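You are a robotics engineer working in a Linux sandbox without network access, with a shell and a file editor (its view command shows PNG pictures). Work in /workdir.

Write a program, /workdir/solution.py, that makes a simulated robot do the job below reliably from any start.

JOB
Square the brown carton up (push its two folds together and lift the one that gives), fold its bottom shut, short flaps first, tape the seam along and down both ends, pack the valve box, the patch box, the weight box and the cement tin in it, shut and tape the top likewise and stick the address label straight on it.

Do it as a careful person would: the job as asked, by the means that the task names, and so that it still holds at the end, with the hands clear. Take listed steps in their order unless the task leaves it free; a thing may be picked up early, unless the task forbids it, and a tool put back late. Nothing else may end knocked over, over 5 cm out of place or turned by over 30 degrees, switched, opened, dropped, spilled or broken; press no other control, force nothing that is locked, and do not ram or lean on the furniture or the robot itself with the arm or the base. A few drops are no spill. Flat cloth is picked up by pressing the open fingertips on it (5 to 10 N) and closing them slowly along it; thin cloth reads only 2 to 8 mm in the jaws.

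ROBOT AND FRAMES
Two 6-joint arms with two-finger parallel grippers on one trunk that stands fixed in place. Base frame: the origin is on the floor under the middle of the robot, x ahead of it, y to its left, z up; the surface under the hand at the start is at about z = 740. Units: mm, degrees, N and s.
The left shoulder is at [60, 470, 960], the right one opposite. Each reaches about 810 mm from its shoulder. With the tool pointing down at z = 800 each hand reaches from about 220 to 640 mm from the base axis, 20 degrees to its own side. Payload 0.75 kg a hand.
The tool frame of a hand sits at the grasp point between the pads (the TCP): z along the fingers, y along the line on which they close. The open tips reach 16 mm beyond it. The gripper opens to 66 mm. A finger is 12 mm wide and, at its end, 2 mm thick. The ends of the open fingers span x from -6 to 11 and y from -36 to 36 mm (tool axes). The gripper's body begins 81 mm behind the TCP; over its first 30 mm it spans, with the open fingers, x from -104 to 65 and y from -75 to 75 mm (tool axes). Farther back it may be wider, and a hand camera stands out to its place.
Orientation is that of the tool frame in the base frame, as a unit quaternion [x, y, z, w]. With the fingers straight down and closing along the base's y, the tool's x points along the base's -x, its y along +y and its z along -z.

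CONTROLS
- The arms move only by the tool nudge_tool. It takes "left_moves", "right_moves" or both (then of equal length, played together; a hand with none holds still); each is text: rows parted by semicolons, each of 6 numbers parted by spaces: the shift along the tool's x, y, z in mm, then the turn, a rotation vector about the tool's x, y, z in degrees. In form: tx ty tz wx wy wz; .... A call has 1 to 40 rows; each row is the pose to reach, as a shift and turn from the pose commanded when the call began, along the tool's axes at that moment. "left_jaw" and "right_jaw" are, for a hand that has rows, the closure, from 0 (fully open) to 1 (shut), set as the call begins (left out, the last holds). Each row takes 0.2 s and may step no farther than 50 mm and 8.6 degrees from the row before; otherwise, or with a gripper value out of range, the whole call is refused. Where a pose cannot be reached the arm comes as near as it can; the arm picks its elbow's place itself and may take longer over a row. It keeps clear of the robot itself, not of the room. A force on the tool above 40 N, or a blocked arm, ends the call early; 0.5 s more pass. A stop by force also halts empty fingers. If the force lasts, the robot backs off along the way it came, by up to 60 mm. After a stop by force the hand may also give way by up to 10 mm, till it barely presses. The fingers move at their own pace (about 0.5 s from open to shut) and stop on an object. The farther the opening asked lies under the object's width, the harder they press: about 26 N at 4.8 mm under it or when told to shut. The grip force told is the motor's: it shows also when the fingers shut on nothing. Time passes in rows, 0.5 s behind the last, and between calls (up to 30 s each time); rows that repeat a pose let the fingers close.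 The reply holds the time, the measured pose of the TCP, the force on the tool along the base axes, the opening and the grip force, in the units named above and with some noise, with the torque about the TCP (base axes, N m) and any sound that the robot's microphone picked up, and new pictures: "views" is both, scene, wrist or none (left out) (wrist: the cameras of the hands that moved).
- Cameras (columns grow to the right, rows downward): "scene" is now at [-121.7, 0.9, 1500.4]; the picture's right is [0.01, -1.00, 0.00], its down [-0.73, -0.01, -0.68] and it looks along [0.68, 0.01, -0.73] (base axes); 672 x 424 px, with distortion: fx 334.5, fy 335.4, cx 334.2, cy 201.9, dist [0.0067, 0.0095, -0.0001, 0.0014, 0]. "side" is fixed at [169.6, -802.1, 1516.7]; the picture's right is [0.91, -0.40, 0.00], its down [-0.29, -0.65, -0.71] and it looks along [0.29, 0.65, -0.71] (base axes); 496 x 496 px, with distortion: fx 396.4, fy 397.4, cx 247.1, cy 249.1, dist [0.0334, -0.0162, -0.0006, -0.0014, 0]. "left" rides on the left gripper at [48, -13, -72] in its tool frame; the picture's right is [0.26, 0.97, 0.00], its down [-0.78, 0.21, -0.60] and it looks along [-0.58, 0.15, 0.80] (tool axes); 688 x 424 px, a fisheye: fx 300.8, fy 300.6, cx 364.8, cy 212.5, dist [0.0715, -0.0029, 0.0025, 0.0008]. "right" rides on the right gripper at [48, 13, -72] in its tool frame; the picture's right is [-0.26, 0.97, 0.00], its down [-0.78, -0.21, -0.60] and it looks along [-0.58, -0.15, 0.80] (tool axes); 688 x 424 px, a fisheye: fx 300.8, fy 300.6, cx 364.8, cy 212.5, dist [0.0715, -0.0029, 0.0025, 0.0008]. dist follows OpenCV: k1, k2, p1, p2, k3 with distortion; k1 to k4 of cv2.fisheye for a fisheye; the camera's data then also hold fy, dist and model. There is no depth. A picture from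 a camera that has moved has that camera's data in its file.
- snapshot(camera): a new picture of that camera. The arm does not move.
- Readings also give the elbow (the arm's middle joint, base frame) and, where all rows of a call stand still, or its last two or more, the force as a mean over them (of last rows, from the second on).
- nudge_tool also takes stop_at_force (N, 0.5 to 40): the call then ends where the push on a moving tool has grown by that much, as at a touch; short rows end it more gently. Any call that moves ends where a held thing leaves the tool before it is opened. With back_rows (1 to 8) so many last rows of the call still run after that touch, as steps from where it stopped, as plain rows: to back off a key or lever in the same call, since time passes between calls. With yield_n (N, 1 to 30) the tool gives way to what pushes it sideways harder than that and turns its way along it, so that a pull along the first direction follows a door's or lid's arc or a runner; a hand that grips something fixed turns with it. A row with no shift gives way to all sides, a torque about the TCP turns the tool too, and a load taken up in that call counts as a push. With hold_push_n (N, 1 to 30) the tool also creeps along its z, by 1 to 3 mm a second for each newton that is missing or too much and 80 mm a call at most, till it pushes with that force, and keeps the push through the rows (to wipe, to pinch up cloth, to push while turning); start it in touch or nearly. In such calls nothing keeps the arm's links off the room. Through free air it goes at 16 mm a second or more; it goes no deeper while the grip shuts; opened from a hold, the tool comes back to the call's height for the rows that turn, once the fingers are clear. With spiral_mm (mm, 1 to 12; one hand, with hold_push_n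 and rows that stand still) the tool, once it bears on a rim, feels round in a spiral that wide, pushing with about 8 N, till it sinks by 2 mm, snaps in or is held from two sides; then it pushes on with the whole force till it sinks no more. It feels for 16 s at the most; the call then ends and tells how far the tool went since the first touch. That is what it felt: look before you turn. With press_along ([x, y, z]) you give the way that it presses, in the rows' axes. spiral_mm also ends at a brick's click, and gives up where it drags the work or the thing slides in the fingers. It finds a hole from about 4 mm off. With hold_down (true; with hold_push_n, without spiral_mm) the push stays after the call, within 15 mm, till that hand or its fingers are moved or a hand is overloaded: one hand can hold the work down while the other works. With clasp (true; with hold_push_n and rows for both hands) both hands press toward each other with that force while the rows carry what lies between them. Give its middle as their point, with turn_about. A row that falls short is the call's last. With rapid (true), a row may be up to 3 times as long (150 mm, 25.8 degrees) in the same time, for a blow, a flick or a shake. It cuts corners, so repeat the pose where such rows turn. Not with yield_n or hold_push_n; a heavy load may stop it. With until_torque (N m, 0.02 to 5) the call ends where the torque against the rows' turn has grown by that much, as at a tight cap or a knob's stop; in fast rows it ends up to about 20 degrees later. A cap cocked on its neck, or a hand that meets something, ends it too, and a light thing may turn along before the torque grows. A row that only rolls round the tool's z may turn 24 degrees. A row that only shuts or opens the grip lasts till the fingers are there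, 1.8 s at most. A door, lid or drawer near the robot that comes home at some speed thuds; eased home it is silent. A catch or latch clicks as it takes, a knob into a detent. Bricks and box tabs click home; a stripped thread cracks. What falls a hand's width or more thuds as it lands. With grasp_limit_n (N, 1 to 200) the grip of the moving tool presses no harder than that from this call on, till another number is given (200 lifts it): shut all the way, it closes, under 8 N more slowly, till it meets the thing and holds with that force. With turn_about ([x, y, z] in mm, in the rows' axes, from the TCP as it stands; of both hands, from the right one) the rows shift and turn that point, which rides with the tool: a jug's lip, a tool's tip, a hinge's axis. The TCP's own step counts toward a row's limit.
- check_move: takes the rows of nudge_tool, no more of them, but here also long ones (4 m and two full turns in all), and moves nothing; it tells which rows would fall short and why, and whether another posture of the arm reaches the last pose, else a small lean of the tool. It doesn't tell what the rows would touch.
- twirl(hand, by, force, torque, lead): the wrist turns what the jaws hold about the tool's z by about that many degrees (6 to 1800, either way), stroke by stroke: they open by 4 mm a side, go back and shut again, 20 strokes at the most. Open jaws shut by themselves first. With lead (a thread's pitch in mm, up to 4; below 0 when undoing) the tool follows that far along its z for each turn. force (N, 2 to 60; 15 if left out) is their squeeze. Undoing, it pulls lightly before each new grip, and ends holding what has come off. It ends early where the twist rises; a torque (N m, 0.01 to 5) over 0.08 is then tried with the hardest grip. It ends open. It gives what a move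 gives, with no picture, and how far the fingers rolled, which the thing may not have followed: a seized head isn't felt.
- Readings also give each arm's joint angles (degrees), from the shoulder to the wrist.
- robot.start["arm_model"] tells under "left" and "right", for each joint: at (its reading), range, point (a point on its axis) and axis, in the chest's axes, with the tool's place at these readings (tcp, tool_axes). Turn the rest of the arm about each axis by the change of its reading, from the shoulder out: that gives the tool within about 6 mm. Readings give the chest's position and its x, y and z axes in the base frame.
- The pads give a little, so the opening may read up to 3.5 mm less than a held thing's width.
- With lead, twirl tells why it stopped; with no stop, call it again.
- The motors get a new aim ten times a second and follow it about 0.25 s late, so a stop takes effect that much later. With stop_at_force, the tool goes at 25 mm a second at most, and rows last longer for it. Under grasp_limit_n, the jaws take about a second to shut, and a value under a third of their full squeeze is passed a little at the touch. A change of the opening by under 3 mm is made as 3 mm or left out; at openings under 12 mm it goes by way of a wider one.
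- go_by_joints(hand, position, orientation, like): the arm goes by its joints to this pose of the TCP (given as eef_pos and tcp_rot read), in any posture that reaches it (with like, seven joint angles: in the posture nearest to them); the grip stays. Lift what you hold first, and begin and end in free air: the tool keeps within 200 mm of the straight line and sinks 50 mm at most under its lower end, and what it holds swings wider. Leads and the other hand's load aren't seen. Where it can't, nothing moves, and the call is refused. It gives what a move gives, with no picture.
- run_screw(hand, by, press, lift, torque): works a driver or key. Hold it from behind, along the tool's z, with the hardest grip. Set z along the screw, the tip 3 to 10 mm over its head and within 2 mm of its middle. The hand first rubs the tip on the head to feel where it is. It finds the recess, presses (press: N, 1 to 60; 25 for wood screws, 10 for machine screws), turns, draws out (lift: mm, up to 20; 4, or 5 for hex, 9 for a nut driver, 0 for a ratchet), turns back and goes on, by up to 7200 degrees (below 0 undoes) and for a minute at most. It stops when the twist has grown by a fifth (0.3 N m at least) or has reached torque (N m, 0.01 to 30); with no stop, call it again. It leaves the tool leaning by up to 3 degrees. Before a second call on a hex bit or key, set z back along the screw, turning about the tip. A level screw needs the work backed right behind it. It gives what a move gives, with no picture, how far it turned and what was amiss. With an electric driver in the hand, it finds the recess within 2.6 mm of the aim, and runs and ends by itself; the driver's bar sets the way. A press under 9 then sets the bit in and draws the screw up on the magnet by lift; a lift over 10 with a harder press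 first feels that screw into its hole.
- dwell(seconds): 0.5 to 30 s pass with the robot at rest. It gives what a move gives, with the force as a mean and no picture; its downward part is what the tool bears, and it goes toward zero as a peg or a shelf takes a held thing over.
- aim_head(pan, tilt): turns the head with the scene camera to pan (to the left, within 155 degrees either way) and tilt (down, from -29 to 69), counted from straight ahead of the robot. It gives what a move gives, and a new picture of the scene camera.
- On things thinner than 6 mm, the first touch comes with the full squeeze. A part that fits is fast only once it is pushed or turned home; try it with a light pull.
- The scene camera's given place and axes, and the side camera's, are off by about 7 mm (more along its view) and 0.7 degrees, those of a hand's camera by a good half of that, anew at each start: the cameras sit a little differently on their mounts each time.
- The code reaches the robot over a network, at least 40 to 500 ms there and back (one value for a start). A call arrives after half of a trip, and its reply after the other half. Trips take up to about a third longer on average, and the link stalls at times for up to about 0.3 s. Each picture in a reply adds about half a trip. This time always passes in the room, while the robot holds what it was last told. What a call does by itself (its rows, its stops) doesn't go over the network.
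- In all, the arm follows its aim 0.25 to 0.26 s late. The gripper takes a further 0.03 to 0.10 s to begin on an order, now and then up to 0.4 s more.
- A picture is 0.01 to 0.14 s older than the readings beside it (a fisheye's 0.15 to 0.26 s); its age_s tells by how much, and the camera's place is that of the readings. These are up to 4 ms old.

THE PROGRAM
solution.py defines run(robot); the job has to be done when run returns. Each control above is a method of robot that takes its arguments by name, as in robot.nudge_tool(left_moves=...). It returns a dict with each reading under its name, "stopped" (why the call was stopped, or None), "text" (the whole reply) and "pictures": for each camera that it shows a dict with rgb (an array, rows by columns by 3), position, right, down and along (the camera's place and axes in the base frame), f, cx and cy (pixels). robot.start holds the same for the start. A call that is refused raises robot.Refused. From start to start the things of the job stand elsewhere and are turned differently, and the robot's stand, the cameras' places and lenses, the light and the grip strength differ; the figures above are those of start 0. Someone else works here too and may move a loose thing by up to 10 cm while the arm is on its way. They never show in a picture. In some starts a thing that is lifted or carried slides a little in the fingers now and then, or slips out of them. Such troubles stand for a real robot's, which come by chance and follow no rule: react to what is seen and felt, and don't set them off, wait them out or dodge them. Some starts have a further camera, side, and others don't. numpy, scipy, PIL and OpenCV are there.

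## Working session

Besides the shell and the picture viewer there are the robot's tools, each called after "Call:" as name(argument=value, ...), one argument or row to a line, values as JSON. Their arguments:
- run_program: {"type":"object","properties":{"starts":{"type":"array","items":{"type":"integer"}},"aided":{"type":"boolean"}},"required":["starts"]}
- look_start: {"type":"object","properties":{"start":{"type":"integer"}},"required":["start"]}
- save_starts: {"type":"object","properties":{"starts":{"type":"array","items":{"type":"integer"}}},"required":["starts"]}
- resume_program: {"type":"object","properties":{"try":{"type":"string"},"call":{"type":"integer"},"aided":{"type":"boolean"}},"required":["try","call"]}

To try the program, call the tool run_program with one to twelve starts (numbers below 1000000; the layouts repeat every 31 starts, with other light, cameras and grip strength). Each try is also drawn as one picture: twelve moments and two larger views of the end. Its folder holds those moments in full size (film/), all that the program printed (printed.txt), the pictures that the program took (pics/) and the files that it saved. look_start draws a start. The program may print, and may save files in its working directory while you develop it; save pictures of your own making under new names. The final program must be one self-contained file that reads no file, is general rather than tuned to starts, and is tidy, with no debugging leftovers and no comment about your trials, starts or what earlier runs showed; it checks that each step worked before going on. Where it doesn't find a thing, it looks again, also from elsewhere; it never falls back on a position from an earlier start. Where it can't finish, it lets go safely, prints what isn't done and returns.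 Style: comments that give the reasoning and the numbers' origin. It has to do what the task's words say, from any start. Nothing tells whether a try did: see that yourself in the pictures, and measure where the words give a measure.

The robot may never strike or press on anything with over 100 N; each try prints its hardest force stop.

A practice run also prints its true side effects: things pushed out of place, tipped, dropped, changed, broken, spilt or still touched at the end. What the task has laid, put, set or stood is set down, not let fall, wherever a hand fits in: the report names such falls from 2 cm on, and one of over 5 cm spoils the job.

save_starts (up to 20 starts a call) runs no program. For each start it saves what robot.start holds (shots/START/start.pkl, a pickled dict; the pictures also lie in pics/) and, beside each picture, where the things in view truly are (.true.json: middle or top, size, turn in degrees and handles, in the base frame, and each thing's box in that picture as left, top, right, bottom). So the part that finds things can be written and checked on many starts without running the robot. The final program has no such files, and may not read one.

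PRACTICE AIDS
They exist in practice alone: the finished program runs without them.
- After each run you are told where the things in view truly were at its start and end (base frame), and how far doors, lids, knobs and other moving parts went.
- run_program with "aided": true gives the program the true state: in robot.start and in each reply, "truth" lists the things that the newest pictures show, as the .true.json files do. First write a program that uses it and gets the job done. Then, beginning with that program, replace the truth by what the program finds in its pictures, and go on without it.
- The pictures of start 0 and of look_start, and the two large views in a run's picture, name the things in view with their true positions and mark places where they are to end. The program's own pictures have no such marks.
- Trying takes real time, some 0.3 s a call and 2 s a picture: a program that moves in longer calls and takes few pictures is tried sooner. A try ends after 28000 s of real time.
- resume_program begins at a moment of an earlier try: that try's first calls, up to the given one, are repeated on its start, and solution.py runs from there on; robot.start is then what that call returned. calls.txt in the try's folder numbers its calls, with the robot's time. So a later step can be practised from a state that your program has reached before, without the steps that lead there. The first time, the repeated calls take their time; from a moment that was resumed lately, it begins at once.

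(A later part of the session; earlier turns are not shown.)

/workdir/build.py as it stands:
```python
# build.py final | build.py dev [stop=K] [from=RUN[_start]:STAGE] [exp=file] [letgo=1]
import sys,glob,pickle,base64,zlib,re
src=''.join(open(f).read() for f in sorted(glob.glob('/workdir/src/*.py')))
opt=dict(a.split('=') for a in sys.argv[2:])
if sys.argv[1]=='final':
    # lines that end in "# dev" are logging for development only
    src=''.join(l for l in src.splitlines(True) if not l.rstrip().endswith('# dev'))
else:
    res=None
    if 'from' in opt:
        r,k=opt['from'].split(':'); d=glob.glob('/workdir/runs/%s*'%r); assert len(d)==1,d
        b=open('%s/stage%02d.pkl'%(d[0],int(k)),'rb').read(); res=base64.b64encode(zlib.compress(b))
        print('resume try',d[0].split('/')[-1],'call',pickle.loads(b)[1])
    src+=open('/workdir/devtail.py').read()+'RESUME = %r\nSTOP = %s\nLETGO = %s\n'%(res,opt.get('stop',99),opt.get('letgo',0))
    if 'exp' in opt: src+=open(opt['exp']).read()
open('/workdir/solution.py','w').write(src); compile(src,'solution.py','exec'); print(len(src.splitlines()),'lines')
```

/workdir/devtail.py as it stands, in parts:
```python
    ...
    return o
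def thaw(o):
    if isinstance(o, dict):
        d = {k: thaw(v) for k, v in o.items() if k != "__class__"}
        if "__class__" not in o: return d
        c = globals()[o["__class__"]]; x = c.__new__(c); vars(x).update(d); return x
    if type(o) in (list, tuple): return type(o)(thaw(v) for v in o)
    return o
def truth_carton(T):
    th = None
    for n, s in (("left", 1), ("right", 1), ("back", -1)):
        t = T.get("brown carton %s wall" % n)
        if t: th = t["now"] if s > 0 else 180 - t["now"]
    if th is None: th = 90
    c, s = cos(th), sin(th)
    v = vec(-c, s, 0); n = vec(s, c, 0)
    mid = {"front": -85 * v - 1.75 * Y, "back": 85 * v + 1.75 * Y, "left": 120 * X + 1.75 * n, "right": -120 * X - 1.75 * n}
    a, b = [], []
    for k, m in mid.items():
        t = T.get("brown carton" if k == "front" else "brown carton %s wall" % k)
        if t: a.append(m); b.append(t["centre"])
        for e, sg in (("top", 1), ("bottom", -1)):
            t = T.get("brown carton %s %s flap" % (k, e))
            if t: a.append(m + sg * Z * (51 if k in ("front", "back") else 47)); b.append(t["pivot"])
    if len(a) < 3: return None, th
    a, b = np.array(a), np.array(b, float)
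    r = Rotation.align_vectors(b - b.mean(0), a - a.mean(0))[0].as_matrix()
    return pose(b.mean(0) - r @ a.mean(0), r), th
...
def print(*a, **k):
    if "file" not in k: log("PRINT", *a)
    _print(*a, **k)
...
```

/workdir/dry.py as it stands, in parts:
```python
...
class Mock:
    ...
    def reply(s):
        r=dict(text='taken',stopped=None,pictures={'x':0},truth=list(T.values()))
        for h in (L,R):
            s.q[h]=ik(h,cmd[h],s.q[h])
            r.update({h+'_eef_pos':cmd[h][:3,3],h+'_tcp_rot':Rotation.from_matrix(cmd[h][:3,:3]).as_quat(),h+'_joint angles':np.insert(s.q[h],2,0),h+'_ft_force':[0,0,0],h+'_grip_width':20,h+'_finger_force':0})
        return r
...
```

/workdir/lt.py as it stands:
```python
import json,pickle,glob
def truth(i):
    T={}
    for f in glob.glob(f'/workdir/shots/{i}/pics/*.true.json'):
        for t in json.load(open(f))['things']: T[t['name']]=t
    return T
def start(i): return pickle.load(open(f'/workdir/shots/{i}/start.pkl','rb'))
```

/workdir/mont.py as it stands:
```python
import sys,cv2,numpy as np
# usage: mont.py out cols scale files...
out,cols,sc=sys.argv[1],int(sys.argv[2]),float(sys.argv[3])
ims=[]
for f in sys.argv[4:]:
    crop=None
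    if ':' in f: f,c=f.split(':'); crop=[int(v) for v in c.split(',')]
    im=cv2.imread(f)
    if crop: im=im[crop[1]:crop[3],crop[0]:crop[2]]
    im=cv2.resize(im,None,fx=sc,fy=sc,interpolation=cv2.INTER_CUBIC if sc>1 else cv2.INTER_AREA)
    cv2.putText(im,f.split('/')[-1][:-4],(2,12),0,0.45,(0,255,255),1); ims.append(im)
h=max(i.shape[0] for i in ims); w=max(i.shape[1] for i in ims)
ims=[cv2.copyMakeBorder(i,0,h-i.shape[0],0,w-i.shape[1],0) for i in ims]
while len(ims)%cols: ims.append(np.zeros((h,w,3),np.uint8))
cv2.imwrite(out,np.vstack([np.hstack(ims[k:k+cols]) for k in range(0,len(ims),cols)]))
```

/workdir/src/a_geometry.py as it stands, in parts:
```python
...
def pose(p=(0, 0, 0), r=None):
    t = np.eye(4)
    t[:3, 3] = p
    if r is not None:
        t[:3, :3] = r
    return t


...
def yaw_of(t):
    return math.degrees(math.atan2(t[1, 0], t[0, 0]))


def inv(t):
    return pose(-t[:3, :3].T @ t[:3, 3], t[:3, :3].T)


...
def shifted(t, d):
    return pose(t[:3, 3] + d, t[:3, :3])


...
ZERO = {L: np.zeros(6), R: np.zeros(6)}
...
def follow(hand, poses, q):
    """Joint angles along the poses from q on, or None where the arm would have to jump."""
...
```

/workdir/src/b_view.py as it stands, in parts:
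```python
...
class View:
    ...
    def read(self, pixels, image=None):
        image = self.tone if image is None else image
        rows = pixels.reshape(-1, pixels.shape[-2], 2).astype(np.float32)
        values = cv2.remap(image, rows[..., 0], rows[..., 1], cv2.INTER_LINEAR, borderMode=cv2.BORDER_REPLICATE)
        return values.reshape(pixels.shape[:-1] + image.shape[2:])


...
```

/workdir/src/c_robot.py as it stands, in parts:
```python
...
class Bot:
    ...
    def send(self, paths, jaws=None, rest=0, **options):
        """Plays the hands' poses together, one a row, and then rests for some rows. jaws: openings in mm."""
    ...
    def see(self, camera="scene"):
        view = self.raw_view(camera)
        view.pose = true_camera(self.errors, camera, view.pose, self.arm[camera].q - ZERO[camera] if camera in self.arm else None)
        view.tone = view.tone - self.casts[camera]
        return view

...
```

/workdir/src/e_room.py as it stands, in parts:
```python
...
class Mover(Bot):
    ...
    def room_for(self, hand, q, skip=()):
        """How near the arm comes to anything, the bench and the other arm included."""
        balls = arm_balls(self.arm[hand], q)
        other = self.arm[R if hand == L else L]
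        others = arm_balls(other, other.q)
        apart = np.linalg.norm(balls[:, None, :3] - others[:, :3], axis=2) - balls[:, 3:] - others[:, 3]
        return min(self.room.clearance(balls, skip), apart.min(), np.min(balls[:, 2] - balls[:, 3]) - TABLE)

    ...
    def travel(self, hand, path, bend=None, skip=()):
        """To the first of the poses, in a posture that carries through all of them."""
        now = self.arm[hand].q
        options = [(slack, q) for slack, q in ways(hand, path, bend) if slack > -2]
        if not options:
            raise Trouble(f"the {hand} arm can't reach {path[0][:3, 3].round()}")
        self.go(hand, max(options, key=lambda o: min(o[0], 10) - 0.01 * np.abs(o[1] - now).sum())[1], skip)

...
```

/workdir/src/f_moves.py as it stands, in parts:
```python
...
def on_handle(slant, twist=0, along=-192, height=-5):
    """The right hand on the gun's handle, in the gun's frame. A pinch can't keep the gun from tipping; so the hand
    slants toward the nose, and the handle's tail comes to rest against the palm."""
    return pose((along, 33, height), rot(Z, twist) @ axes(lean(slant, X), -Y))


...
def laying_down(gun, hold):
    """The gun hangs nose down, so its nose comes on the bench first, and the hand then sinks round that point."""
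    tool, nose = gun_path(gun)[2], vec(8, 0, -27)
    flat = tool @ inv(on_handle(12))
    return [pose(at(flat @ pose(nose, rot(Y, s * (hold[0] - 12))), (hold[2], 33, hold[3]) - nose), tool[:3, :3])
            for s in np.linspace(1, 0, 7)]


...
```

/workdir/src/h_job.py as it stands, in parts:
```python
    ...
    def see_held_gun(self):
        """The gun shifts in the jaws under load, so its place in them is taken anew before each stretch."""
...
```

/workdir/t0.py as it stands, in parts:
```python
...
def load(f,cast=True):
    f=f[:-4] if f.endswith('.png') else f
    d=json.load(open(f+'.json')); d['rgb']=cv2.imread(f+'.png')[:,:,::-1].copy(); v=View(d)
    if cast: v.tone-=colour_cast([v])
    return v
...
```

```bash
cd /workdir && cat src/b_view.py | sed -n 1,290p
```

```text
# ---------------------------------------------------------------- pictures

# Colours are taken as (log R/G, log G/B, mean log): the first two hardly change with light and shade.
# The bench's wood is at this place when grey is at (0, 0); each camera's colour cast is reckoned from it.
WOOD = vec(0.20, 0.31)


class View:
    """One picture with its camera's model."""

    def __init__(self, picture):
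        self.rgb = picture["rgb"]
        u, _, vt = np.linalg.svd(np.column_stack([picture["right"], picture["down"], picture["along"]]))
        self.pose = pose(picture["position"], u @ vt)
        self.f = vec(picture["f"], picture.get("fy", picture["f"]))
        self.c = vec(picture["cx"], picture["cy"])
        self.k = np.array(picture.get("dist", np.zeros(5)), float)
        self.fisheye = picture.get("model") == "fisheye"
        r, g, b = np.moveaxis(np.log(self.rgb.astype(np.float32) + 4), 2, 0)
        self.tone = np.dstack([r - g, g - b, (r + g + b) / 3])

    @property
    def eye(self):
        return self.pose[:3, 3]

    def _bend(self, a):
        k = self.k
        return a * (1 + k[0] * a ** 2 + k[1] * a ** 4 + k[2] * a ** 6 + k[3] * a ** 8)

    def _warp(self, x, y):
        k = self.k
        r2 = np.minimum(x * x + y * y, 4.0)
        g = 1 + r2 * (k[0] + r2 * (k[1] + r2 * k[4]))
        return (x * g + 2 * k[2] * x * y + k[3] * (r2 + 2 * x * x),
                y * g + k[2] * (r2 + 2 * y * y) + 2 * k[3] * x * y)

    def pixel(self, points):
        x, y, z = np.moveaxis(at(inv(self.pose), points), -1, 0)
        if self.fisheye:
            r = np.hypot(x, y) + 1e-9
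            g = self._bend(np.minimum(np.arctan2(r, z), 1.7)) / r
            u, v = x * g, y * g
        else:
            z = np.maximum(z, 1.0)
            u, v = self._warp(x / z, y / z)
        return np.stack([u, v], -1) * self.f + self.c

    def ray(self, pixels):
        u, v = np.moveaxis((np.asarray(pixels, float) - self.c) / self.f, -1, 0)
        if self.fisheye:
            a = r = np.hypot(u, v) + 1e-9
            for _ in range(12):
                a = a - 0.8 * (self._bend(a) - r)
            d = np.stack([u / r * np.sin(a), v / r * np.sin(a), np.cos(a)], -1)
        else:
            x, y = u, v
            for _ in range(8):
                a, b = self._warp(x, y)
                x, y = x + u - a, y + v - b
            d = np.stack([x, y, np.ones_like(x)], -1)
            d /= np.linalg.norm(d, axis=-1, keepdims=True)
        return d @ self.pose[:3, :3].T

    def at_height(self, pixels, z):
        d = self.ray(pixels)
        return self.eye + d * ((z - self.eye[2]) / np.minimum(d[..., 2], -1e-3))[..., None]

    def holds(self, pixels, margin=2):
        return np.all((pixels > margin) & (pixels < vec(*self.rgb.shape[1::-1]) - 1 - margin), -1)

    def read(self, pixels, image=None):
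        image = self.tone if image is None else image
        rows = pixels.reshape(-1, pixels.shape[-2], 2).astype(np.float32)
        values = cv2.remap(image, rows[..., 0], rows[..., 1], cv2.INTER_LINEAR, borderMode=cv2.BORDER_REPLICATE)
        return values.reshape(pixels.shape[:-1] + image.shape[2:])


def colour_cast(views):
    """What a camera adds to the tones, from the warm part of what it shows of the bench."""
    bench = grid(range(310, 620, 6), range(-700, 330, 6), [TABLE])
    tones = np.vstack([v.read(p[v.holds(p)]) for v in views for p in [v.pixel(bench)] if v.holds(p).any()])
    wood = tones[tones[:, :2].sum(1) > 0.25]
    return (np.median(wood, 0) - vec(*WOOD, 0)).astype(np.float32)


def colour_mask(view, name):
    """Bounds between the printed colours and the wood, which lie 0.3 or more apart in tone."""
    u, v, light = np.moveaxis(cv2.GaussianBlur(view.tone, (0, 0), 0.6), 2, 0)
    return {"green": (u < -0.15) & (v > -0.02) & (light > -1.6),
            "blue": (u < -0.08) & (v < -0.2 + 0.3 * np.minimum(0, light + 1.2)),
            "red": (u > 0.36) & (v < 0.02 + 0.45 * u - 0.1 * u * u),
            "yellow": (v > 0.62) & (u < 0.04 + 0.25 * v) & (u > -0.1),
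            "white": (light > 0.1) & (u < 0.13) & (u > -0.2) & (v < 0.16) & (v > -0.2),
            "wood": (np.abs(u - WOOD[0]) < 0.12) & (np.abs(v - WOOD[1]) < 0.17) & (light > -1.1)}[name]


def disc(size):
    return cv2.getStructuringElement(cv2.MORPH_ELLIPSE, (int(size) | 1,) * 2)


def blobs(view, name, with_print=0):
    """Outlines (pixels) of the patches of a colour. White that touches one and reaches no farther than with_print
    pixels from it is print, and belongs to it."""
    mask = colour_mask(view, name).astype(np.uint8)
    mask &= cv2.morphologyEx(mask, cv2.MORPH_OPEN, np.ones((2, 2), np.uint8))
    if with_print:
        away = cv2.distanceTransform(1 - mask, cv2.DIST_L2, 3)
        whites, count = ndimage.label(colour_mask(view, "white"))
        index = np.arange(count + 1)
        belongs = (ndimage.minimum(away, whites, index) < 4.5) & (ndimage.maximum(away, whites, index) < with_print) & (index > 0)
        mask |= belongs[whites]
    count, groups = cv2.connectedComponents(cv2.dilate(mask, disc(5 if view.fisheye else 3)))
    groups *= mask
    found = [np.argwhere(groups == k)[:, ::-1] for k in np.flatnonzero(np.bincount(groups.ravel(), minlength=count) > 25) if k]
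    return [cv2.convexHull(p.astype(np.int32))[:, 0].astype(float) for p in found]


def fit_outline(view, outline, shape, guesses, spread):
    """Fits a convex shape to a patch: in each of 24 directions both must reach equally far.

    shape(x) gives the shape's corners. Returns x and the mean miss in mm."""
    rays = view.ray(outline)
    frame = axes(rays.mean(0), view.pose[:3, 1])
    compass = ring(0, 0, 1, [0], 24)[:, :2].T

    def reach(directions):
        p = directions @ frame
        return (p[:, :2] / p[:, 2:] @ compass).max(0)

    seen = reach(rays) + 0.5 / view.f[0]
    far = norm(shape(guesses[0]).mean(0) - view.eye)
    blur = max(1.0, 0.6 * far / view.f[0])

    def fit(x0):
        def misses(x):
            return np.r_[far * (reach(shape(x) - view.eye) - seen), (x - x0) / spread]
        result = least_squares(misses, x0, loss="soft_l1", f_scale=blur, max_nfev=30)
        return result.x, float(np.abs(result.fun[:24]).mean())

    return min((fit(np.array(x0, float)) for x0 in guesses), key=lambda f: f[1])


# ---------------------------------------------------------------- models of flat panels, fitted by their edges

def dots(lines, counts):
    """Points spread along lines (n x 2 x 3), and the lines' directions there."""
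    which = np.repeat(np.arange(len(lines)), counts)
    share = np.concatenate([(np.arange(n) + 1.0) / (n + 1) for n in counts])[:, None]
    run = (lines[:, 1] - lines[:, 0])[which]
    return lines[which, 0] + share * run, run / np.linalg.norm(run, axis=1, keepdims=True)


def dot_counts(lines, step):
    return np.maximum(2, np.linalg.norm(lines[:, 1] - lines[:, 0], axis=1) // step).astype(int)


def unhidden(eye, points, panels):
    """Which points no panel (a parallelogram of four corners) hides. A panel doesn't hide what lies on it."""
    free = np.ones(len(points), bool)
    sight = points - eye
    far = np.linalg.norm(sight, axis=1)
    for corner, a, _, b in panels:
        frame = np.linalg.inv(np.column_stack([a - corner, b - corner, unit(np.cross(a - corner, b - corner))]))
        e, d = frame @ (eye - corner), sight @ frame.T
        s = -e[2] / np.where(np.abs(d[:, 2]) < 1e-9, 1e-9, d[:, 2])
        hit = e[:2] + s[:, None] * d[:, :2]
        free &= ~((s > 0) & ((1 - s) * far > 6) & np.all((hit > 0) & (hit < 1), 1))
    return free


# Card against wood differs little in hue and card against card not at all, so hue counts double and light counts.
EDGE_WEIGHTS = np.float32([2.5, 1.5, 1.0])


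def is_robot(tones):
    """The arms are dark and grey."""
    return (tones[..., 2] < -0.35) & (tones[..., 0] + tones[..., 1] < 0.2)


def across(view, points, along):
    pixels = view.pixel(points)
    d = view.pixel(points + along) - pixels
    d /= np.linalg.norm(d, axis=1, keepdims=True) + 1e-9
    return pixels, d, d[:, ::-1] * (-1, 1)


def edge_marks(view, pixels, tangent, normal, span):
    """Across each point: where the tone changes fastest (pixels off), and how much each such place counts."""
    steps = np.arange(-span - 3, span + 3.1)
    spots = (pixels[:, None, None] + steps[None, :, None, None] * normal[:, None, None]
             + vec(-2, -1, 0, 1, 2)[None, None, :, None] * tangent[:, None, None])
    tones = view.read(spots.reshape(len(pixels), -1, 2)).reshape(len(pixels), len(steps), 5, 3).mean(2)
    slope = np.linalg.norm(ndimage.gaussian_filter1d(tones, 0.8, 1, order=1) * EDGE_WEIGHTS, axis=2)
    before, here, after = slope[:, 2:-4], slope[:, 3:-3], slope[:, 4:-2]
    peak = (here >= before) & (here > after)
    offsets = steps[3:-3] + np.clip((after - before) / (2 * (2 * here - before - after) + 1e-6), -0.5, 0.5)
    hidden = is_robot(tones[:, :-6]) & is_robot(tones[:, 6:])
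    return offsets, peak * ~hidden * here ** 2 / (here ** 2 + 0.06 ** 2), ~hidden[:, span]


def fit_edges(views, model, x0, spread, spans=(8, 4, 2)):
    """Moves a model onto the edges in the pictures. model(x) gives its lines and its panels.

    Every edge near a model point pulls, in a window that narrows, so that wood grain and print are outvoted.
    Returns x and how well the visible points lie on edges (0 to 1)."""
    x0, spread = np.array(x0, float), np.array(spread, float)
    x, counts, support = x0.copy(), dot_counts(model(x0)[0], 7), 0.0
    for span in spans:
        lines, panels = model(x)
        points, along = dots(lines, counts)
        moved = [dots(model(x + 0.1 * e)[0], counts)[0] for e in np.eye(len(x))]
        slopes, offsets, weights = [], [], []
        for view in views:
            pixels, tangent, normal = across(view, points, along)
            use = np.flatnonzero(unhidden(view.eye, points, panels) & view.holds(pixels, 4))
            if len(use):
                off, weight, free = edge_marks(view, pixels[use], tangent[use], normal[use], span)
                slope = np.column_stack([np.sum((view.pixel(m) - pixels) * normal, 1) / 0.1 for m in moved])
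                slopes.append(slope[use][free])
                offsets.append(off[free])
                weights.append(weight[free])
        if sum(map(len, slopes)) < 15:
            return x, 0.0
        slopes, offsets, weights = np.vstack(slopes), np.vstack(offsets), np.vstack(weights)
        step = np.zeros(len(x))
        for width in np.geomspace(span / 2, max(0.8, span / 5), 10):
            pull = weights * np.exp(-0.5 * ((offsets - (slopes @ step)[:, None]) / width) ** 2)
            share = pull / (pull.sum(1, keepdims=True) + 0.25)
            # Neighbouring points see the same edge, so four of them count as one against the first guess.
            firm, aim = share.sum(1) / (4 * width ** 2), (share * offsets).sum(1) / (4 * width ** 2)
            step = np.linalg.solve((slopes.T * firm) @ slopes + np.diag(spread ** -2),
                                   slopes.T @ aim + (x0 - x) / spread ** 2)
        x, support = x + step, float(pull.max(1).mean())
    return x, support


def edge_maps(view):
    """For eight directions, how strong an edge runs that way near each pixel; and how rough the picture is there."""
    tone = cv2.GaussianBlur(view.tone, (0, 0), 1.0) * EDGE_WEIGHTS
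    gx, gy = cv2.Sobel(tone, -1, 1, 0) / 8, cv2.Sobel(tone, -1, 0, 1) / 8
    maps = []
    for k in range(8):
        c, s = cos(22.5 * k), sin(22.5 * k)
        net = np.linalg.norm(c * gx + s * gy, axis=2) - np.linalg.norm(c * gy - s * gx, axis=2)
        net = np.maximum(net, 0) ** 2
        maps.append(cv2.GaussianBlur(net / (net + 0.05 ** 2), (0, 0), 1.2))
    rough = cv2.GaussianBlur(np.hypot(gx[..., 2], gy[..., 2]), (0, 0), 1.5)
    warm = view.tone[..., 0] + view.tone[..., 1]
    rough = np.where(is_robot(view.tone), 0.5, np.maximum(rough / (rough + 0.015), warm < 0.2))
    return np.array(maps), rough


def search_edges(view, model, x0, reach, turn, keep=3):
    """The best rough places (x, y and yaw, the first three of x) of a plain brown model: edges on its lines,
    and no texture on its panels."""
    maps, rough = edge_maps(view)
    limit = np.array(rough.shape[::-1]) - 1
    shifts = grid(np.arange(-reach[0], reach[0] + 1, 6), np.arange(-reach[1], reach[1] + 1, 6), [0])
    found = []
    for yaw in np.arange(-turn, turn + 1, 3):
        x = np.array(x0, float)
        x[2] += yaw
        lines, panels = model(x)
        points, along = dots(lines, dot_counts(lines, 22))
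        use = unhidden(view.eye, points, panels)
        normal = across(view, points[use], along[use])[2]
        way = np.round(np.degrees(np.arctan2(normal[:, 1], normal[:, 0])) / 22.5).astype(int) % 8
        inner = np.array([c + i * (a - c) + j * (b - c) for c, a, _, b in panels for i in (0.15, 0.5, 0.85) for j in (0.2, 0.8)])
        inner = inner[unhidden(view.eye, inner, panels)]
        u, v = np.moveaxis(np.clip(view.pixel(shifts[:, None] + np.vstack([points[use], inner])) + 0.5, 0, limit).astype(int), 2, 0)
        n = len(way)
        score = maps[way, v[:, :n], u[:, :n]].mean(1) - 0.6 * rough[v[:, n:], u[:, n:]].mean(1)
        for k in np.argsort(-score)[:20]:
            found.append((score[k], np.r_[x[:2] + shifts[k, :2], x[2:]]))
    best = []
    for _, x in sorted(found, key=lambda f: -f[0]):
        if len(best) < keep and all(norm((x - other)[:3] * (1, 1, 2)) > 13 for other in best):
            best.append(x)
    return best


def locate(view, model, guesses, reach, turn, spread):
    """Searches round each guess and fits the model. Returns x and its support."""
    fits = [fit_edges([view], model, x, spread, (5, 3)) for guess in guesses for x in search_edges(view, model, guess, reach, turn)]
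    return max((fit_edges([view], model, x, spread, (4, 2, 2)) for x, _ in sorted(fits, key=lambda f: -f[1])[:2]), key=lambda f: f[1])
```

```bash
cd /workdir && tail -n 42 runs/096_start4/log.txt | cut -c1-200; ls runs/096_start4 | grep -v -E "pkl|png"; tail -5 runs/096_start4/calls.txt | cut -c1-300
```

```text
#202 held [  53.9   -1.1 -197.2   -3.1] 0.79 w 21.8 roller [   9.1 -200.    13. ]
#203 [-146.  -26.  153.] lag [-2.2 -1.9 -5. ] 21.8
#206 held [  54.    -1.1 -197.3   -2.9] 0.79 w 21.8 roller [  -1.7 -141.8  -30.2]
#208 nudge_tool  heard: rip
#208 [-135.  -26.  153.] lag [-1.6 -3.9 -7.8] 21.8 rip
#209 [-137.5   -6.   153. ] lag [-1.  -1.5 -7.6] 21.8
#210 nudge_tool  heard: rip
#210 [-135.   -6.  153.] lag [-1.2 -3.4 -7.2] 21.8 rip
#211 [-113.   35.   90.] lag [ 1.4 -1.1 -8.9] 21.8
#214 held [  54.3   -1.5 -196.1   -2.9] 0.82 w 21.8 roller [  -0.2 -114.9   34.9]
#215 [-113.   14.   90.] lag [-1.   1.8 -1.5] 21.8
#216 [-113.   12.   90.] lag [-0.7  1.8 -1.5] 21.8
#217 [-113.   10.   90.] lag [-0.6  1.8 -1.8] 21.8
#218 [-113.    8.   90.] lag [-0.3  2.2  0.3] 21.8
#219 [-113.    6.   90.] lag [-1.7  1.9  2.2] 21.8
#220 [-113.    4.   90.] lag [-1.5  1.9  3.6] 21.8
#221 nudge_tool  heard: rip
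#221 [-113.    2.   90.] lag [-1.8  2.2  5.7] 21.8 rip
#222 nudge_tool  heard: rip, rip
#222 [-35.  -2.  90.] lag [-1.7 -0.4 10.1] 21.8 rip rip
#227 nudge_tool  heard: rip, rip, rip, rip
#227 [110.  -2.  90.] lag [-0.2  1.7  6. ] 21.8 rip rip rip rip
#228 [146.  20.  55.] lag [-1.9  2.3 -5.4] 21.8
#229 [146.  -6.  12.] lag [-1.4  1.1 -4.8] 21.8
#232 held [  53.3   -0.8 -196.7   -2.8] 0.83 w 21.8 roller [ -2.5 147.7  -8.7]
#234 [135.  -6.  12.] lag [ 2.   1.2 -6.5] 21.8
#235 [132.5  -6.   12. ] lag [ 1.3  1.5 -6.6] 21.8
#236 [130.  -6.  12.] lag [ 1.5  0.7 -6.7] 21.8
#237 [127.5  -6.   12. ] lag [ 0.5  2.9 -5.7] 21.8
#238 nudge_tool  heard: rip
#238 [125.  -6.  12.] lag [-0.7  4.6 -4.7] 21.8 rip
#239 [127.5 -26.   12. ] lag [-1.   2.2 -3. ] 21.8
#240 nudge_tool  heard: rip
#240 [125. -26.  12.] lag [-1.3  3.9 -7.8] 21.8 rip
#241 taped K [ 368.8 -175.6  876.2] yaw 42.0 l_z 0.00 h_z -1.00 th 89 lb=90 rb=90 fb=90 kb=90 lt=0 kt=0
#242 nudge_tool  heard: snap
#242 [160. 110.  70.] lag [ 0.4  2.7 -5.3] 21.8 snap
#247 tape [ 6.2  8.1 13.4 21.  28.7 30.5 23.9 19.  16.5 16.5 15.5 14.6 94.1 93.1]
#247 === done 8 lay_tape cpu 4 t None
#249 held [  53.4    0.1 -196.2   -2.9] 0.84 w 21.8 roller [  72.3 -127.4  116.7]
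#250 nudge_tool stopped in row 40 (right hand): the held thing left the tool; the commanded pose is now the measured one 
#250 FAILED 9 put_gun_back Trouble('a move was stopped: stopped in row 40 (right hand): the held thing left the tool; the commanded pose is now the measured one') [('put_gun_back', 1872), ('travel', 1
calls.txt
film
log.txt
pics
printed.txt
solution.py
246 570.0 s nudge_tool
247 570.4 s snapshot
248 571.6 s nudge_tool
249 572.0 s snapshot
250 582.8 s nudge_tool
```

```bash
cd /workdir && ls runs/096_start4/film runs/096_start4/*.png | tail -30; cat runs/096_start4/printed.txt | tail; python3 mont.py v/a.png 2 1 runs/096_start4/s249_right.png runs/096_start4/s247_scene.png runs/096_start4/film/$(ls runs/096_start4/film | tail -1) runs/096_start4/film/$(ls runs/096_start4/film | tail -2 | head -1)
```

```text
runs/096_start4/s167_scene.png
runs/096_start4/s171_scene.png
runs/096_start4/s174_scene.png
runs/096_start4/s181_scene.png
runs/096_start4/s183_scene.png
runs/096_start4/s184_left.png
runs/096_start4/s186_scene.png
runs/096_start4/s189_right.png
runs/096_start4/s198_right.png
runs/096_start4/s202_right.png
runs/096_start4/s206_right.png
runs/096_start4/s214_right.png
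runs/096_start4/s232_right.png
runs/096_start4/s241_scene.png
runs/096_start4/s247_scene.png
runs/096_start4/s249_right.png

runs/096_start4/film:
00_0s.png
01_32s.png
02_86s.png
03_144s.png
04_195s.png
05_236s.png
06_305s.png
07_374s.png
08_416s.png
09_447s.png
10_531s.png
11_583s.png
FAILED 9 put_gun_back Trouble('a move was stopped: stopped in row 40 (right hand): the held thing left the tool; the commanded pose is now the measured one')
```

View /workdir/v/a.png

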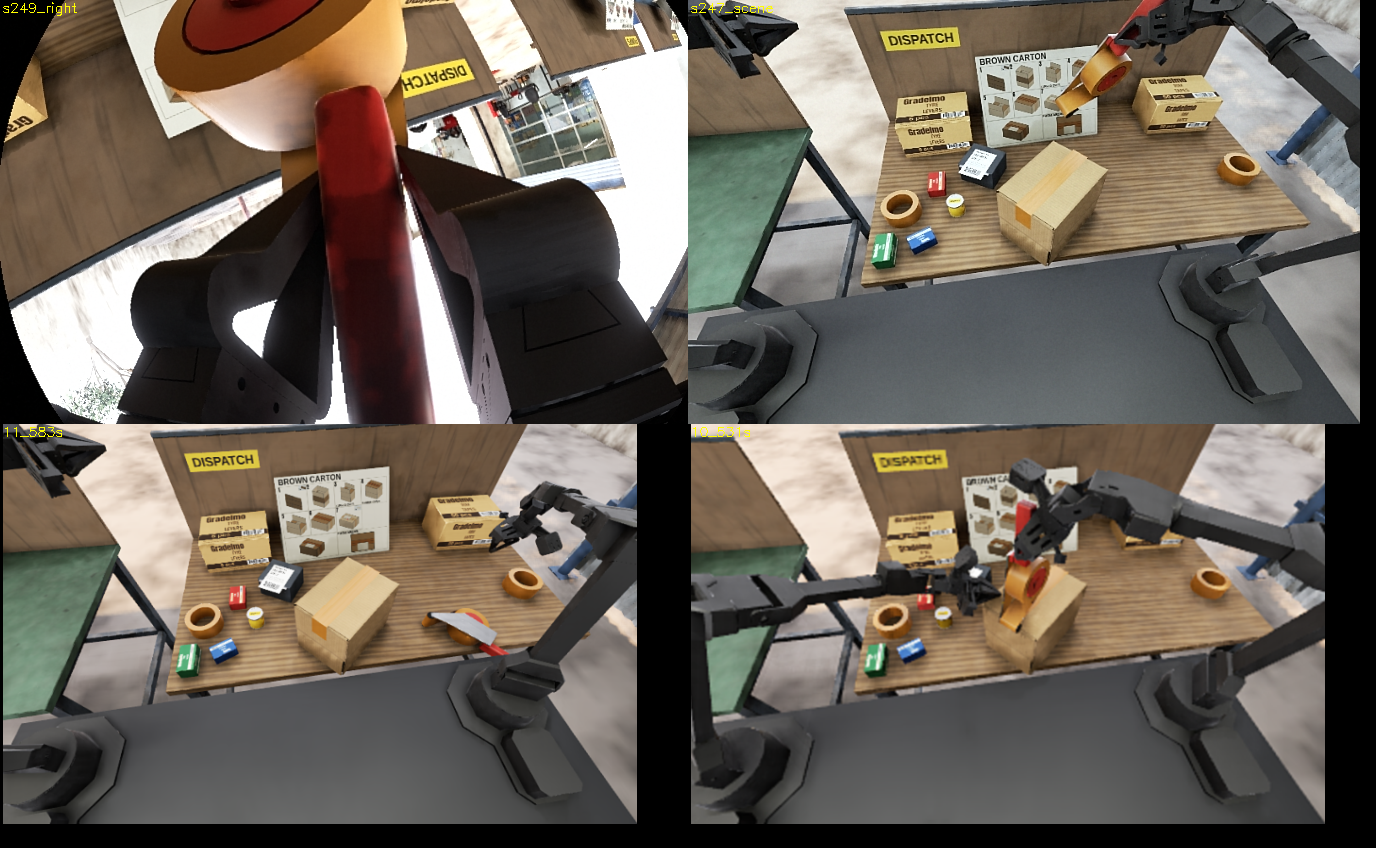

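```bash
cd /workdir && cat mock.py | head -40; cat t0.py; cat src/a_geometry.py | sed -n 95,232p
```

```text
# offline check of the planning on the 31 layouts (start pictures, uncalibrated)
exec(open('t0.py').read())
class Spy: T={}; n=0
def log(*a):
    if VERB or a[0]=='plan': print(*a,end=' ')
def carton_words(): return ''
VERB=0
def job_for(n):
    v=load(f'shots/{n}/pics/000_scene'); T=truth(n); J=Job.__new__(Job); J.bot=Mover.__new__(Mover); J.bot.room=Room(); J.goods={}; J.packed=[]
    J.see_flat(v,(450,-20,0),(140,180),36)
    t=T.get('brown carton'); off=np.zeros(3)
    if t: F=level(*t['centre'][:2],t['yaw']+90)@pose((0,121,0)); off[:2]=F[:2,3]-J.flat[:2,3]; J.flat=F
    v.pose[:3,3]+=off
    for name in GOODS:
        t=T.get(name); J.note_good(name,level(*t['centre'][:2],t['yaw']) if t else find_good(v,name,on_bench)[0][1])
    t=T['address label']; J.label=level(*t['centre'][:2],t['yaw']+90,815); J.room.solids['feeder']=feeder_solids(J.label)
    t=T.get('red tape gun'); g=level(*t['centre'][:2],t['yaw'],769)@pose((141.5,-50.5,0)) if t else find_gun(v)
    if g is None: print('no gun',n); g=J.flat@pose((170,-450,29),rot(Z,0))
    J.note_gun(g)
    t=T.get('spare tape roll'); 
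    J.room.map_bench(v,[at(f,corners_of(k)) for k,f in J.goods.items()]+[at(J.label,block((-58,90),(-62,62),(-75,0))),at(g,np.vstack([ring(-105,59,56,(-29,29)),HANDLE,block((-180,12),(-12,32),(-29,26))]))])
    fr,le=J.room.front,J.room.left
    J.room.solids['spares']=[Solid(level(fr+215,y,0),(-57,-57,0),(57,57,50),57) for y in (le-100,le-1170)]
    return J
def sketch(J,n,s=0.4):
    im=np.full((int(480*s),int(1250*s),3),255,np.uint8); px=lambda p:(int((560-p[1])*s),int((700-p[0])*s))
    cv2.rectangle(im,px((J.room.front,J.room.left)),px((900,-900)),(200,200,200),1)
    for b in J.sweep[::3]: im[min(im.shape[0]-1,max(0,px(b)[1])),min(im.shape[1]-1,max(0,px(b)[0]))]=(255,200,120)
    for k,ss in J.room.solids.items():
        for so in ss:
            if k in('stand','back'): continue
            h=so.half; P=at(inv(so.into),np.vstack([ring(i*h[0],j*h[1],so.round_by,[0],12) for i in(1,-1) for j in(1,-1)]))
            cv2.polylines(im,[cv2.convexHull(np.array([px(p) for p in P]))],True,{VALVE:(0,160,0),PATCH:(0,0,255),WEIGHT:(255,0,0),TIN:(0,200,200)}.get(k,(60,60,60)),1)
    cv2.putText(im,str(n),(2,12),0,0.4,(0,0,0)); im[0]=0; im[:,0]=0
    return im
if __name__=='__main__':
    ims=[]
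    for n in ([int(a) for a in sys.argv[1:]] or range(31)):
        f=f'/tmp/job{n}.pkl'
        if not os.path.exists(f): pickle.dump(job_for(n),open(f,'wb'))
import json,glob,pickle,os,sys,time
exec(compile(''.join(open(f).read() for f in sorted(glob.glob('/workdir/src/*.py'))),'src','exec'))
from lt import truth
np.set_printoptions(precision=1,suppress=True,linewidth=200)
def load(f,cast=True):
    f=f[:-4] if f.endswith('.png') else f
    d=json.load(open(f+'.json')); d['rgb']=cv2.imread(f+'.png')[:,:,::-1].copy(); v=View(d)
    if cast: v.tone-=colour_cast([v])
    return v
def draw(v,lines,panels=(),im=None,col=(0,255,255),s=1):
    im=cv2.resize(v.rgb[:,:,::-1],None,fx=s,fy=s,interpolation=cv2.INTER_CUBIC) if im is None else im
    p,_=dots(np.array(lines),dot_counts(np.array(lines),7)); p=p[unhidden(v.eye,p,panels)]
    for u in (v.pixel(p)+0.5)*s:
        if 0<=u[0]<im.shape[1] and 0<=u[1]<im.shape[0]: im[int(u[1]),int(u[0])]=col
    return im
def save(ims,name='a',cols=None):
    cols=cols or len(ims); ims=list(ims)
    h=max(i.shape[0] for i in ims); w=max(i.shape[1] for i in ims)
    ims=[cv2.copyMakeBorder(i,0,h-i.shape[0],0,w-i.shape[1],0) for i in ims]
    while len(ims)%cols: ims.append(np.zeros((h,w,3),np.uint8))
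    cv2.imwrite(f'/workdir/v/{name}.png',np.vstack([np.hstack(ims[k:k+cols]) for k in range(0,len(ims),cols)]))
def crop(v,im,c,w=130,h=80,s=1):
    u=(v.pixel(np.array(c,float))*s).astype(int); w*=s; h*=s
    return cv2.copyMakeBorder(im,h,h,w,w,0)[max(0,u[1]):u[1]+2*h,max(0,u[0]):u[0]+2*w]
def survey(d):
    vs,casts,T=pickle.load(open(f'/workdir/runs/{d}/survey.pkl','rb')); out=[]
    names=[L,R]*2+['scene']+[L,R]*6+['scene']*9
    for w,name in zip(vs,names):
        v=View.__new__(View); vars(v).update(w); r,g,b=np.moveaxis(np.log(v.rgb.astype(np.float32)+4),2,0)
        v.tone=np.dstack([r-g,g-b,(r+g+b)/3])-casts[name]; v.name=name; out.append(v)
    A={}
    for f in sorted(glob.glob(f'/workdir/runs/{d}/truth*.pkl')): A.update(pickle.load(open(f,'rb')))
    return out,A
def shot(d,n):
    f=glob.glob(f'/workdir/runs/{d}*/s{n:03d}_*.pkl')[0]; w,cast,arms=pickle.load(open(f,'rb'))
    v=View.__new__(View); vars(v).update(w); v.rgb=cv2.imread(f[:-3]+'png')[:,:,::-1].copy()
    r,g,b=np.moveaxis(np.log(v.rgb.astype(np.float32)+4),2,0); v.tone=np.dstack([r-g,g-b,(r+g+b)/3])-cast; v.arms=arms
    t=os.path.dirname(f)+f'/truth{n:03d}.pkl'; v.T=pickle.load(open(t,'rb')) if os.path.exists(t) else {}
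    return v

def axes(z, y=None, x=None):
    """The turn whose z is given and whose y (or x) lies as near to the given one as it can."""
    z = unit(z)
    y = np.cross(z, x) if y is None else y
    y = unit(y - z * np.dot(y, z))
    return np.column_stack([np.cross(y, z), y, z])


def lean(deg, way):
    """Straight down, leant by deg toward the level direction way."""
    return -Z * cos(deg) + unit(way) * sin(deg)


def blend(a, b, s):
    return pose(a[:3, 3] * (1 - s) + b[:3, 3] * s, a[:3, :3] @ rotv(s * logr(a[:3, :3].T @ b[:3, :3])))


def gap(a, b):
    turn = math.degrees(math.acos(min(1.0, max(-1.0, (np.sum(a[:3, :3] * b[:3, :3]) - 1) / 2))))
    return norm(a[:3, 3] - b[:3, 3]), turn


def between(a, b, mm=30, deg=6):
    """Poses after a up to b, in steps no longer than mm and deg."""
    d, r = gap(a, b)
    n = max(1, math.ceil(max(d / mm, r / deg) - 1e-6))
    return [blend(a, b, (k + 1) / n) for k in range(n)]


def chain(poses, mm=30, deg=6):
    return [poses[0]] + [t for a, b in zip(poses, poses[1:]) for t in between(a, b, mm, deg)]


def grid(*ranges):
    return np.array(list(itertools.product(*ranges)), float)


def block(xs, ys, zs):
    return grid(xs, ys, zs)


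def ring(x, y, radius, heights, n=16):
    return np.array([(x + radius * cos(360 * k / n), y + radius * sin(360 * k / n), z) for z in heights for k in range(n)])


# ---------------------------------------------------------------- the arm
# Link lengths and joint ranges are those of robot.start["arm_model"]; the third of its seven joints is fixed.

SHOULDER = {L: vec(60, 470, 960), R: vec(60, -470, 960)}
MIRROR = {L: -1.0, R: 1.0}
STAND_EDGE, STAND_TOP = 186.0, 835.0    # of the platform that both arms are bolted to
UPPER_ARM, FOREARM, WRIST = vec(59.55, 0, 300), 300.0, 199.7
Q_LO, Q_HI = vec(-175, -104, 2, -175, -105, -175), vec(175, 70, 178, 175, 126, 175)
# What each joint's reading lacks of its true angle; the calibration fills this in.
ZERO = {L: np.zeros(6), R: np.zeros(6)}


def links(hand, q):
    """Elbow, wrist and tool pose."""
    m = MIRROR[hand]
    r2 = rot(Z, m * q[0]) @ rot(Y, q[1])
    r3 = r2 @ rot(Y, q[2])
    elbow = SHOULDER[hand] + r2 @ UPPER_ARM
    wrist = elbow + r3[:, 2] * FOREARM
    r6 = r3 @ rot(Z, m * q[3]) @ rot(Y, q[4]) @ rot(Z, m * q[5])
    return elbow, wrist, pose(wrist + r6[:, 2] * WRIST, r6)


def fk(hand, q):
    return links(hand, q)[2]


def slack_of_joints(hand, q):
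    """Degrees left to the nearest end of a joint's range. A nearly straight elbow counts as an end too."""
    return min(np.min(q - Q_LO - ZERO[hand]), np.min(Q_HI + ZERO[hand] - q), q[2] - 18)


def postures(hand, t):
    """The sets of joint angles (elbow up, wrist bent either way) that put the tool at t."""
    m = MIRROR[hand]
    w = t[:3, 3] - WRIST * t[:3, 2] - SHOULDER[hand]
    upper = norm(UPPER_ARM)
    c = (w @ w - upper ** 2 - FOREARM ** 2) / (2 * upper * FOREARM)
    if abs(c) > 1:
        return []
    bend, knee = math.acos(c), math.atan2(UPPER_ARM[0], UPPER_ARM[2])
    q1 = math.degrees(math.atan2(w[1], w[0]))
    q2 = math.degrees(math.atan2(math.hypot(w[0], w[1]), w[2]) - knee
                      - math.atan2(FOREARM * math.sin(bend), upper + FOREARM * math.cos(bend)))
    q3 = math.degrees(bend + knee)
    r = (rot(Z, q1) @ rot(Y, q2 + q3)).T @ t[:3, :3]
    found = []
    for s in (1, -1):
        q5 = s * math.degrees(math.acos(min(1.0, max(-1.0, r[2, 2]))))
        q4 = math.degrees(math.atan2(s * r[1, 2], s * r[0, 2]))
        q6 = math.degrees(math.atan2(s * r[2, 1], -s * r[2, 0]))
        found.append(vec(m * q1, q2, q3, m * q4, q5, m * q6))
    return [q for q in found if slack_of_joints(hand, q) > -4]


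def wrist_motor(hand, q):
    """The middle of the motor that stands out to one side of the wrist."""
    return at(fk(hand, np.r_[q[:5], 0]), (-50, 0, 45 - WRIST))


def slack_of_posture(hand, q):
    """Also counts a nearly straight wrist, where small turns of the tool swing the forearm's roll about, and the
    mm between the wrist's motor and the robot's own stand."""
    x, _, z = wrist_motor(hand, q)
    return min(slack_of_joints(hand, q), abs(q[4]) - 6, max(x - STAND_EDGE, z - STAND_TOP) - 32)


def ik(hand, t, near):
    return min(postures(hand, t), key=lambda q: np.abs(q - near)[3:].sum(), default=None)


def follow(hand, poses, q):
    """Joint angles along the poses from q on, or None where the arm would have to jump."""
    path = []
    for t in poses:
        before, q = q, ik(hand, t, q)
        if q is None or np.abs(q - before).max() > 45:
            return None
        path.append(q)
    return path


def ways(hand, poses, bend=None):
    """(joint slack, first joint angles) for each posture that carries through all the poses. bend: the wrist's sign."""
    poses = chain(poses, 50, 8)
    paths = filter(None, (follow(hand, poses, q) for q in postures(hand, poses[0]) if bend is None or bend * q[4] > 0))
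    return [(min(slack_of_posture(hand, q) for q in path), path[0]) for path in paths]


def ease(hand, poses, bend=None):
    """The joint slack of the best way through the poses; below 0, there is none."""
    return max((slack for slack, _ in ways(hand, poses, bend)), default=-99.0)
```

```bash
cd /workdir && cat > t21.py <<'E'
exec(open('t0.py').read())
tail=open('devtail.py').read()
exec(tail[tail.index('def thaw'):tail.index('def truth_carton')])
def job(d,k):
    first,n,zero,state=pickle.load(open(glob.glob(f'runs/{d}*/stage{k:02d}.pkl')[0],'rb')); ZERO.update(zero); return thaw(state)
def log(*a): pass
E
cat > t22.py <<'E'
exec(open('t21.py').read())
for d,k in (('096_start4',9),('090_start0',9),('091_start0',17)):
    J=job(d,k); b=J.bot; sent=[]
    b.send=lambda p,*a,**k: sent.extend(p[R])
    path=laying_down(J.gun,J.hold); q=b.arm[R].q; print(d,q,J.gun[:3,3],yaw_of(J.gun))
    b.travel(R,[shifted(path[0],50*Z)]+path,1)
    for t,q in list(zip(sent,follow(R,sent,q)))[::3]:
        g=t@inv(on_handle(*J.hold)); print(t[:3,3],q,'g in gun',g[:3,:3].T@-Z, 'room %.0f'%b.room_for(R,q))
E
python3 t22.py
```

```text
096_start4 [ 10.1 -13.8  94.5  31.3  46.  -22.8] [ 600.5 -629.5  769. ] 19.16515628942979
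[ 456.7 -325.  1253.1] [ 10.  -19.   95.   31.6  45.  -22.9] g in gun [0.9 0.2 0.5] room 126
[ 387.7 -337.1 1333.1] [ 10.  -31.   95.   31.6  45.  -22.9] g in gun [0.8 0.1 0.6] room 187
[ 412.5 -332.7 1308.1] [ 10.  -27.   95.   31.6  45.  -22.9] g in gun [0.8 0.1 0.6] room 170
[ 475.8 -321.6 1223.3] [ 10.  -15.   95.   31.6  45.  -22.9] g in gun [0.9 0.2 0.4] room 95
[ 482.5 -358.9 1214.3] [  5.4 -15.   95.   28.8  47.2  -3.7] g in gun [0.9 0.4 0.3] room 101
[ 485.7 -397.  1205.5] [  0.8 -15.   95.   26.1  49.5  15.5] g in gun [0.8 0.6 0.1] room 115
[ 485.3 -435.6 1197. ] [ -3.7 -15.   95.   23.4  51.7  34.6] g in gun [ 0.7  0.7 -0.1] room 106
[ 481.1 -474.2 1188.8] [ -8.3 -15.   95.   20.6  54.   53.8] g in gun [ 0.6  0.7 -0.3] room 80
[ 473.  -512.4 1181. ] [-12.9 -15.   95.   17.9  56.2  72.9] g in gun [ 0.5  0.7 -0.5] room 53
[ 461.2 -549.9 1173.6] [-17.5 -15.   95.   15.1  58.5  92.1] g in gun [ 0.4  0.6 -0.7] room 32
[ 445.7 -586.1 1166.7] [-22.1 -15.   95.   12.4  60.7 111.2] g in gun [ 0.4  0.5 -0.8] room 25
[ 426.5 -620.7 1160.3] [-26.7 -15.   95.    9.6  63.  130.4] g in gun [ 0.3  0.3 -0.9] room 36
[ 457.  -636.  1059.7] [-26.7  -1.5  95.5   9.6  63.  130.4] g in gun [ 0.5  0.2 -0.8] room 21
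[ 466.9 -641.   945.2] [-26.7  13.5  95.5   9.6  63.  130.4] g in gun [ 0.7 -0.  -0.8] room 36
090_start0 [ -3.1  22.7  34.3  32.1  94.7 -25. ] [ 612.8 -661.4  769. ] 5.7652272934351885
[ 542.1 -388.6 1268.4] [ -3.1  17.6  35.1  32.7  93.8 -25.2] g in gun [1.  0.1 0.1] room 80
[ 467.7 -384.5 1360.8] [ -3.1   5.6  35.1  32.7  93.8 -25.2] g in gun [ 1.  -0.   0.2] room 167
[ 436.  -382.8 1332.3] [ -3.1  -2.6  50.1  32.7  93.8 -25.2] g in gun [1.  0.1 0.1] room 183
[ 409.6 -381.4 1241.9] [ -3.1  -8.8  72.5  32.7  93.8 -25.2] g in gun [ 1.   0.3 -0.1] room 111
[ 356.7 -378.5 1149.8] [ -3.1 -15.   95.   32.7  93.8 -25.2] g in gun [ 0.9  0.4 -0.3] room 103
[ 374.4 -401.3 1146.9] [ -5.7 -15.   95.   29.9  89.8  -6.4] g in gun [ 0.8  0.5 -0.4] room 82
[ 390.4 -426.1 1145.2] [ -8.2 -15.   95.   27.1  85.7  12.5] g in gun [ 0.7  0.5 -0.5] room 68
[ 404.3 -452.7 1144.9] [-10.8 -15.   95.   24.3  81.7  31.4] g in gun [ 0.7  0.5 -0.5] room 75
[ 416.  -480.8 1145.9] [-13.3 -15.   95.   21.5  77.6  50.3] g in gun [ 0.6  0.5 -0.6] room 89
[ 425.4 -509.9 1148.4] [-15.8 -15.   95.   18.7  73.6  69.2] g in gun [ 0.6  0.5 -0.7] room 124
[ 432.3 -539.8 1152.2] [-18.4 -15.   95.   15.9  69.5  88.1] g in gun [ 0.5  0.5 -0.7] room 89
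[ 436.8 -570.  1157.4] [-20.9 -15.   95.   13.1  65.5 107. ] g in gun [ 0.4  0.5 -0.8] room 45
[ 438.7 -600.3 1163.9] [-23.5 -15.   95.   10.3  61.4 125.9] g in gun [ 0.3  0.4 -0.9] room 22
[ 438.3 -630.2 1171.7] [-26.  -15.   95.    7.5  57.4 144.8] g in gun [ 0.1  0.3 -0.9] room 21
[ 450.9 -636.4 1079.8] [-26.   -6.6  99.2   7.5  57.4 144.8] g in gun [ 0.3  0.2 -0.9] room 13
[ 465.8 -643.6  965.9] [-26.    8.4  99.2   7.5  57.4 144.8] g in gun [ 0.5  0.  -0.8] room 15
091_start0 [ -1.6  12.9  67.3  33.   73.9 -36.7] [ 610.7 -658.3  769. ] 7.276728843640709
[ 549.3 -377.6 1185.1] [ -1.7   8.3  66.9  33.7  74.  -36.2] g in gun [1.  0.1 0.1] room 72
[ 491.9 -375.9 1281.3] [ -1.7  -3.7  66.9  33.7  74.  -36.2] g in gun [ 1.  -0.   0.2] room 115
[ 450.8 -374.7 1240.3] [ -1.7 -11.4  80.9  33.7  74.  -36.2] g in gun [1.  0.1 0.1] room 162
[ 424.  -382.8 1168.8] [ -2.6 -15.   95.   32.8  73.3 -29.5] g in gun [ 1.   0.2 -0. ] room 115
[ 433.6 -410.2 1166.7] [ -5.4 -15.   95.   29.9  71.4  -9.7] g in gun [ 0.9  0.4 -0.1] room 129
[ 441.3 -438.5 1165.3] [ -8.1 -15.   95.   27.   69.6  10.1] g in gun [ 0.8  0.5 -0.2] room 148
[ 446.8 -467.4 1164.5] [-10.9 -15.   95.   24.2  67.7  30. ] g in gun [ 0.7  0.6 -0.3] room 170
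[ 450.2 -496.8 1164.4] [-13.7 -15.   95.   21.3  65.8  49.8] g in gun [ 0.6  0.6 -0.5] room 153
[ 451.5 -526.3 1165. ] [-16.4 -15.   95.   18.4  63.9  69.6] g in gun [ 0.5  0.6 -0.6] room 101
[ 450.6 -555.9 1166.3] [-19.2 -15.   95.   15.6  62.   89.5] g in gun [ 0.4  0.6 -0.7] room 56
[ 447.7 -585.4 1168.3] [-22.  -15.   95.   12.7  60.1 109.3] g in gun [ 0.3  0.5 -0.8] room 26
[ 442.6 -614.4 1170.9] [-24.8 -15.   95.    9.9  58.2 129.1] g in gun [ 0.2  0.4 -0.9] room 15
[ 443.4 -636.1 1140.5] [-26.6 -12.3  96.8   7.9  57.  142.4] g in gun [ 0.2  0.3 -0.9] room 14
[ 454.7 -641.8 1038.9] [-26.6  -2.  100.3   7.9  57.  142.4] g in gun [ 0.4  0.1 -0.9] room 12
[ 459.9 -644.3  924.9] [-26.6  13.  100.3   7.9  57.  142.4] g in gun [ 0.6 -0.  -0.8] room 27
```

```bash
cd /workdir && cat > exp40.py <<'E'
def experiment(J):
    b=J.bot; J.see_held_gun(); sent=[]; send=b.send
    b.send=lambda p,*a,**k: sent.extend(p[R])
    path=laying_down(J.gun,J.hold); b.travel(R,[shifted(path[0],50*Z)]+path,1); del b.send
    for k in range(0,len(sent),5):
        b.send({R:sent[k:k+5]}); log(k,b.arm[R].width,b.arm[R].pose[:3,3],b.reply.get('t')); b.see(R)
E
python3 build.py dev from=096_start4:9 stop=9 exp=exp40.py
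```

```text
resume try 096_start4 call 247
2224 lines
```

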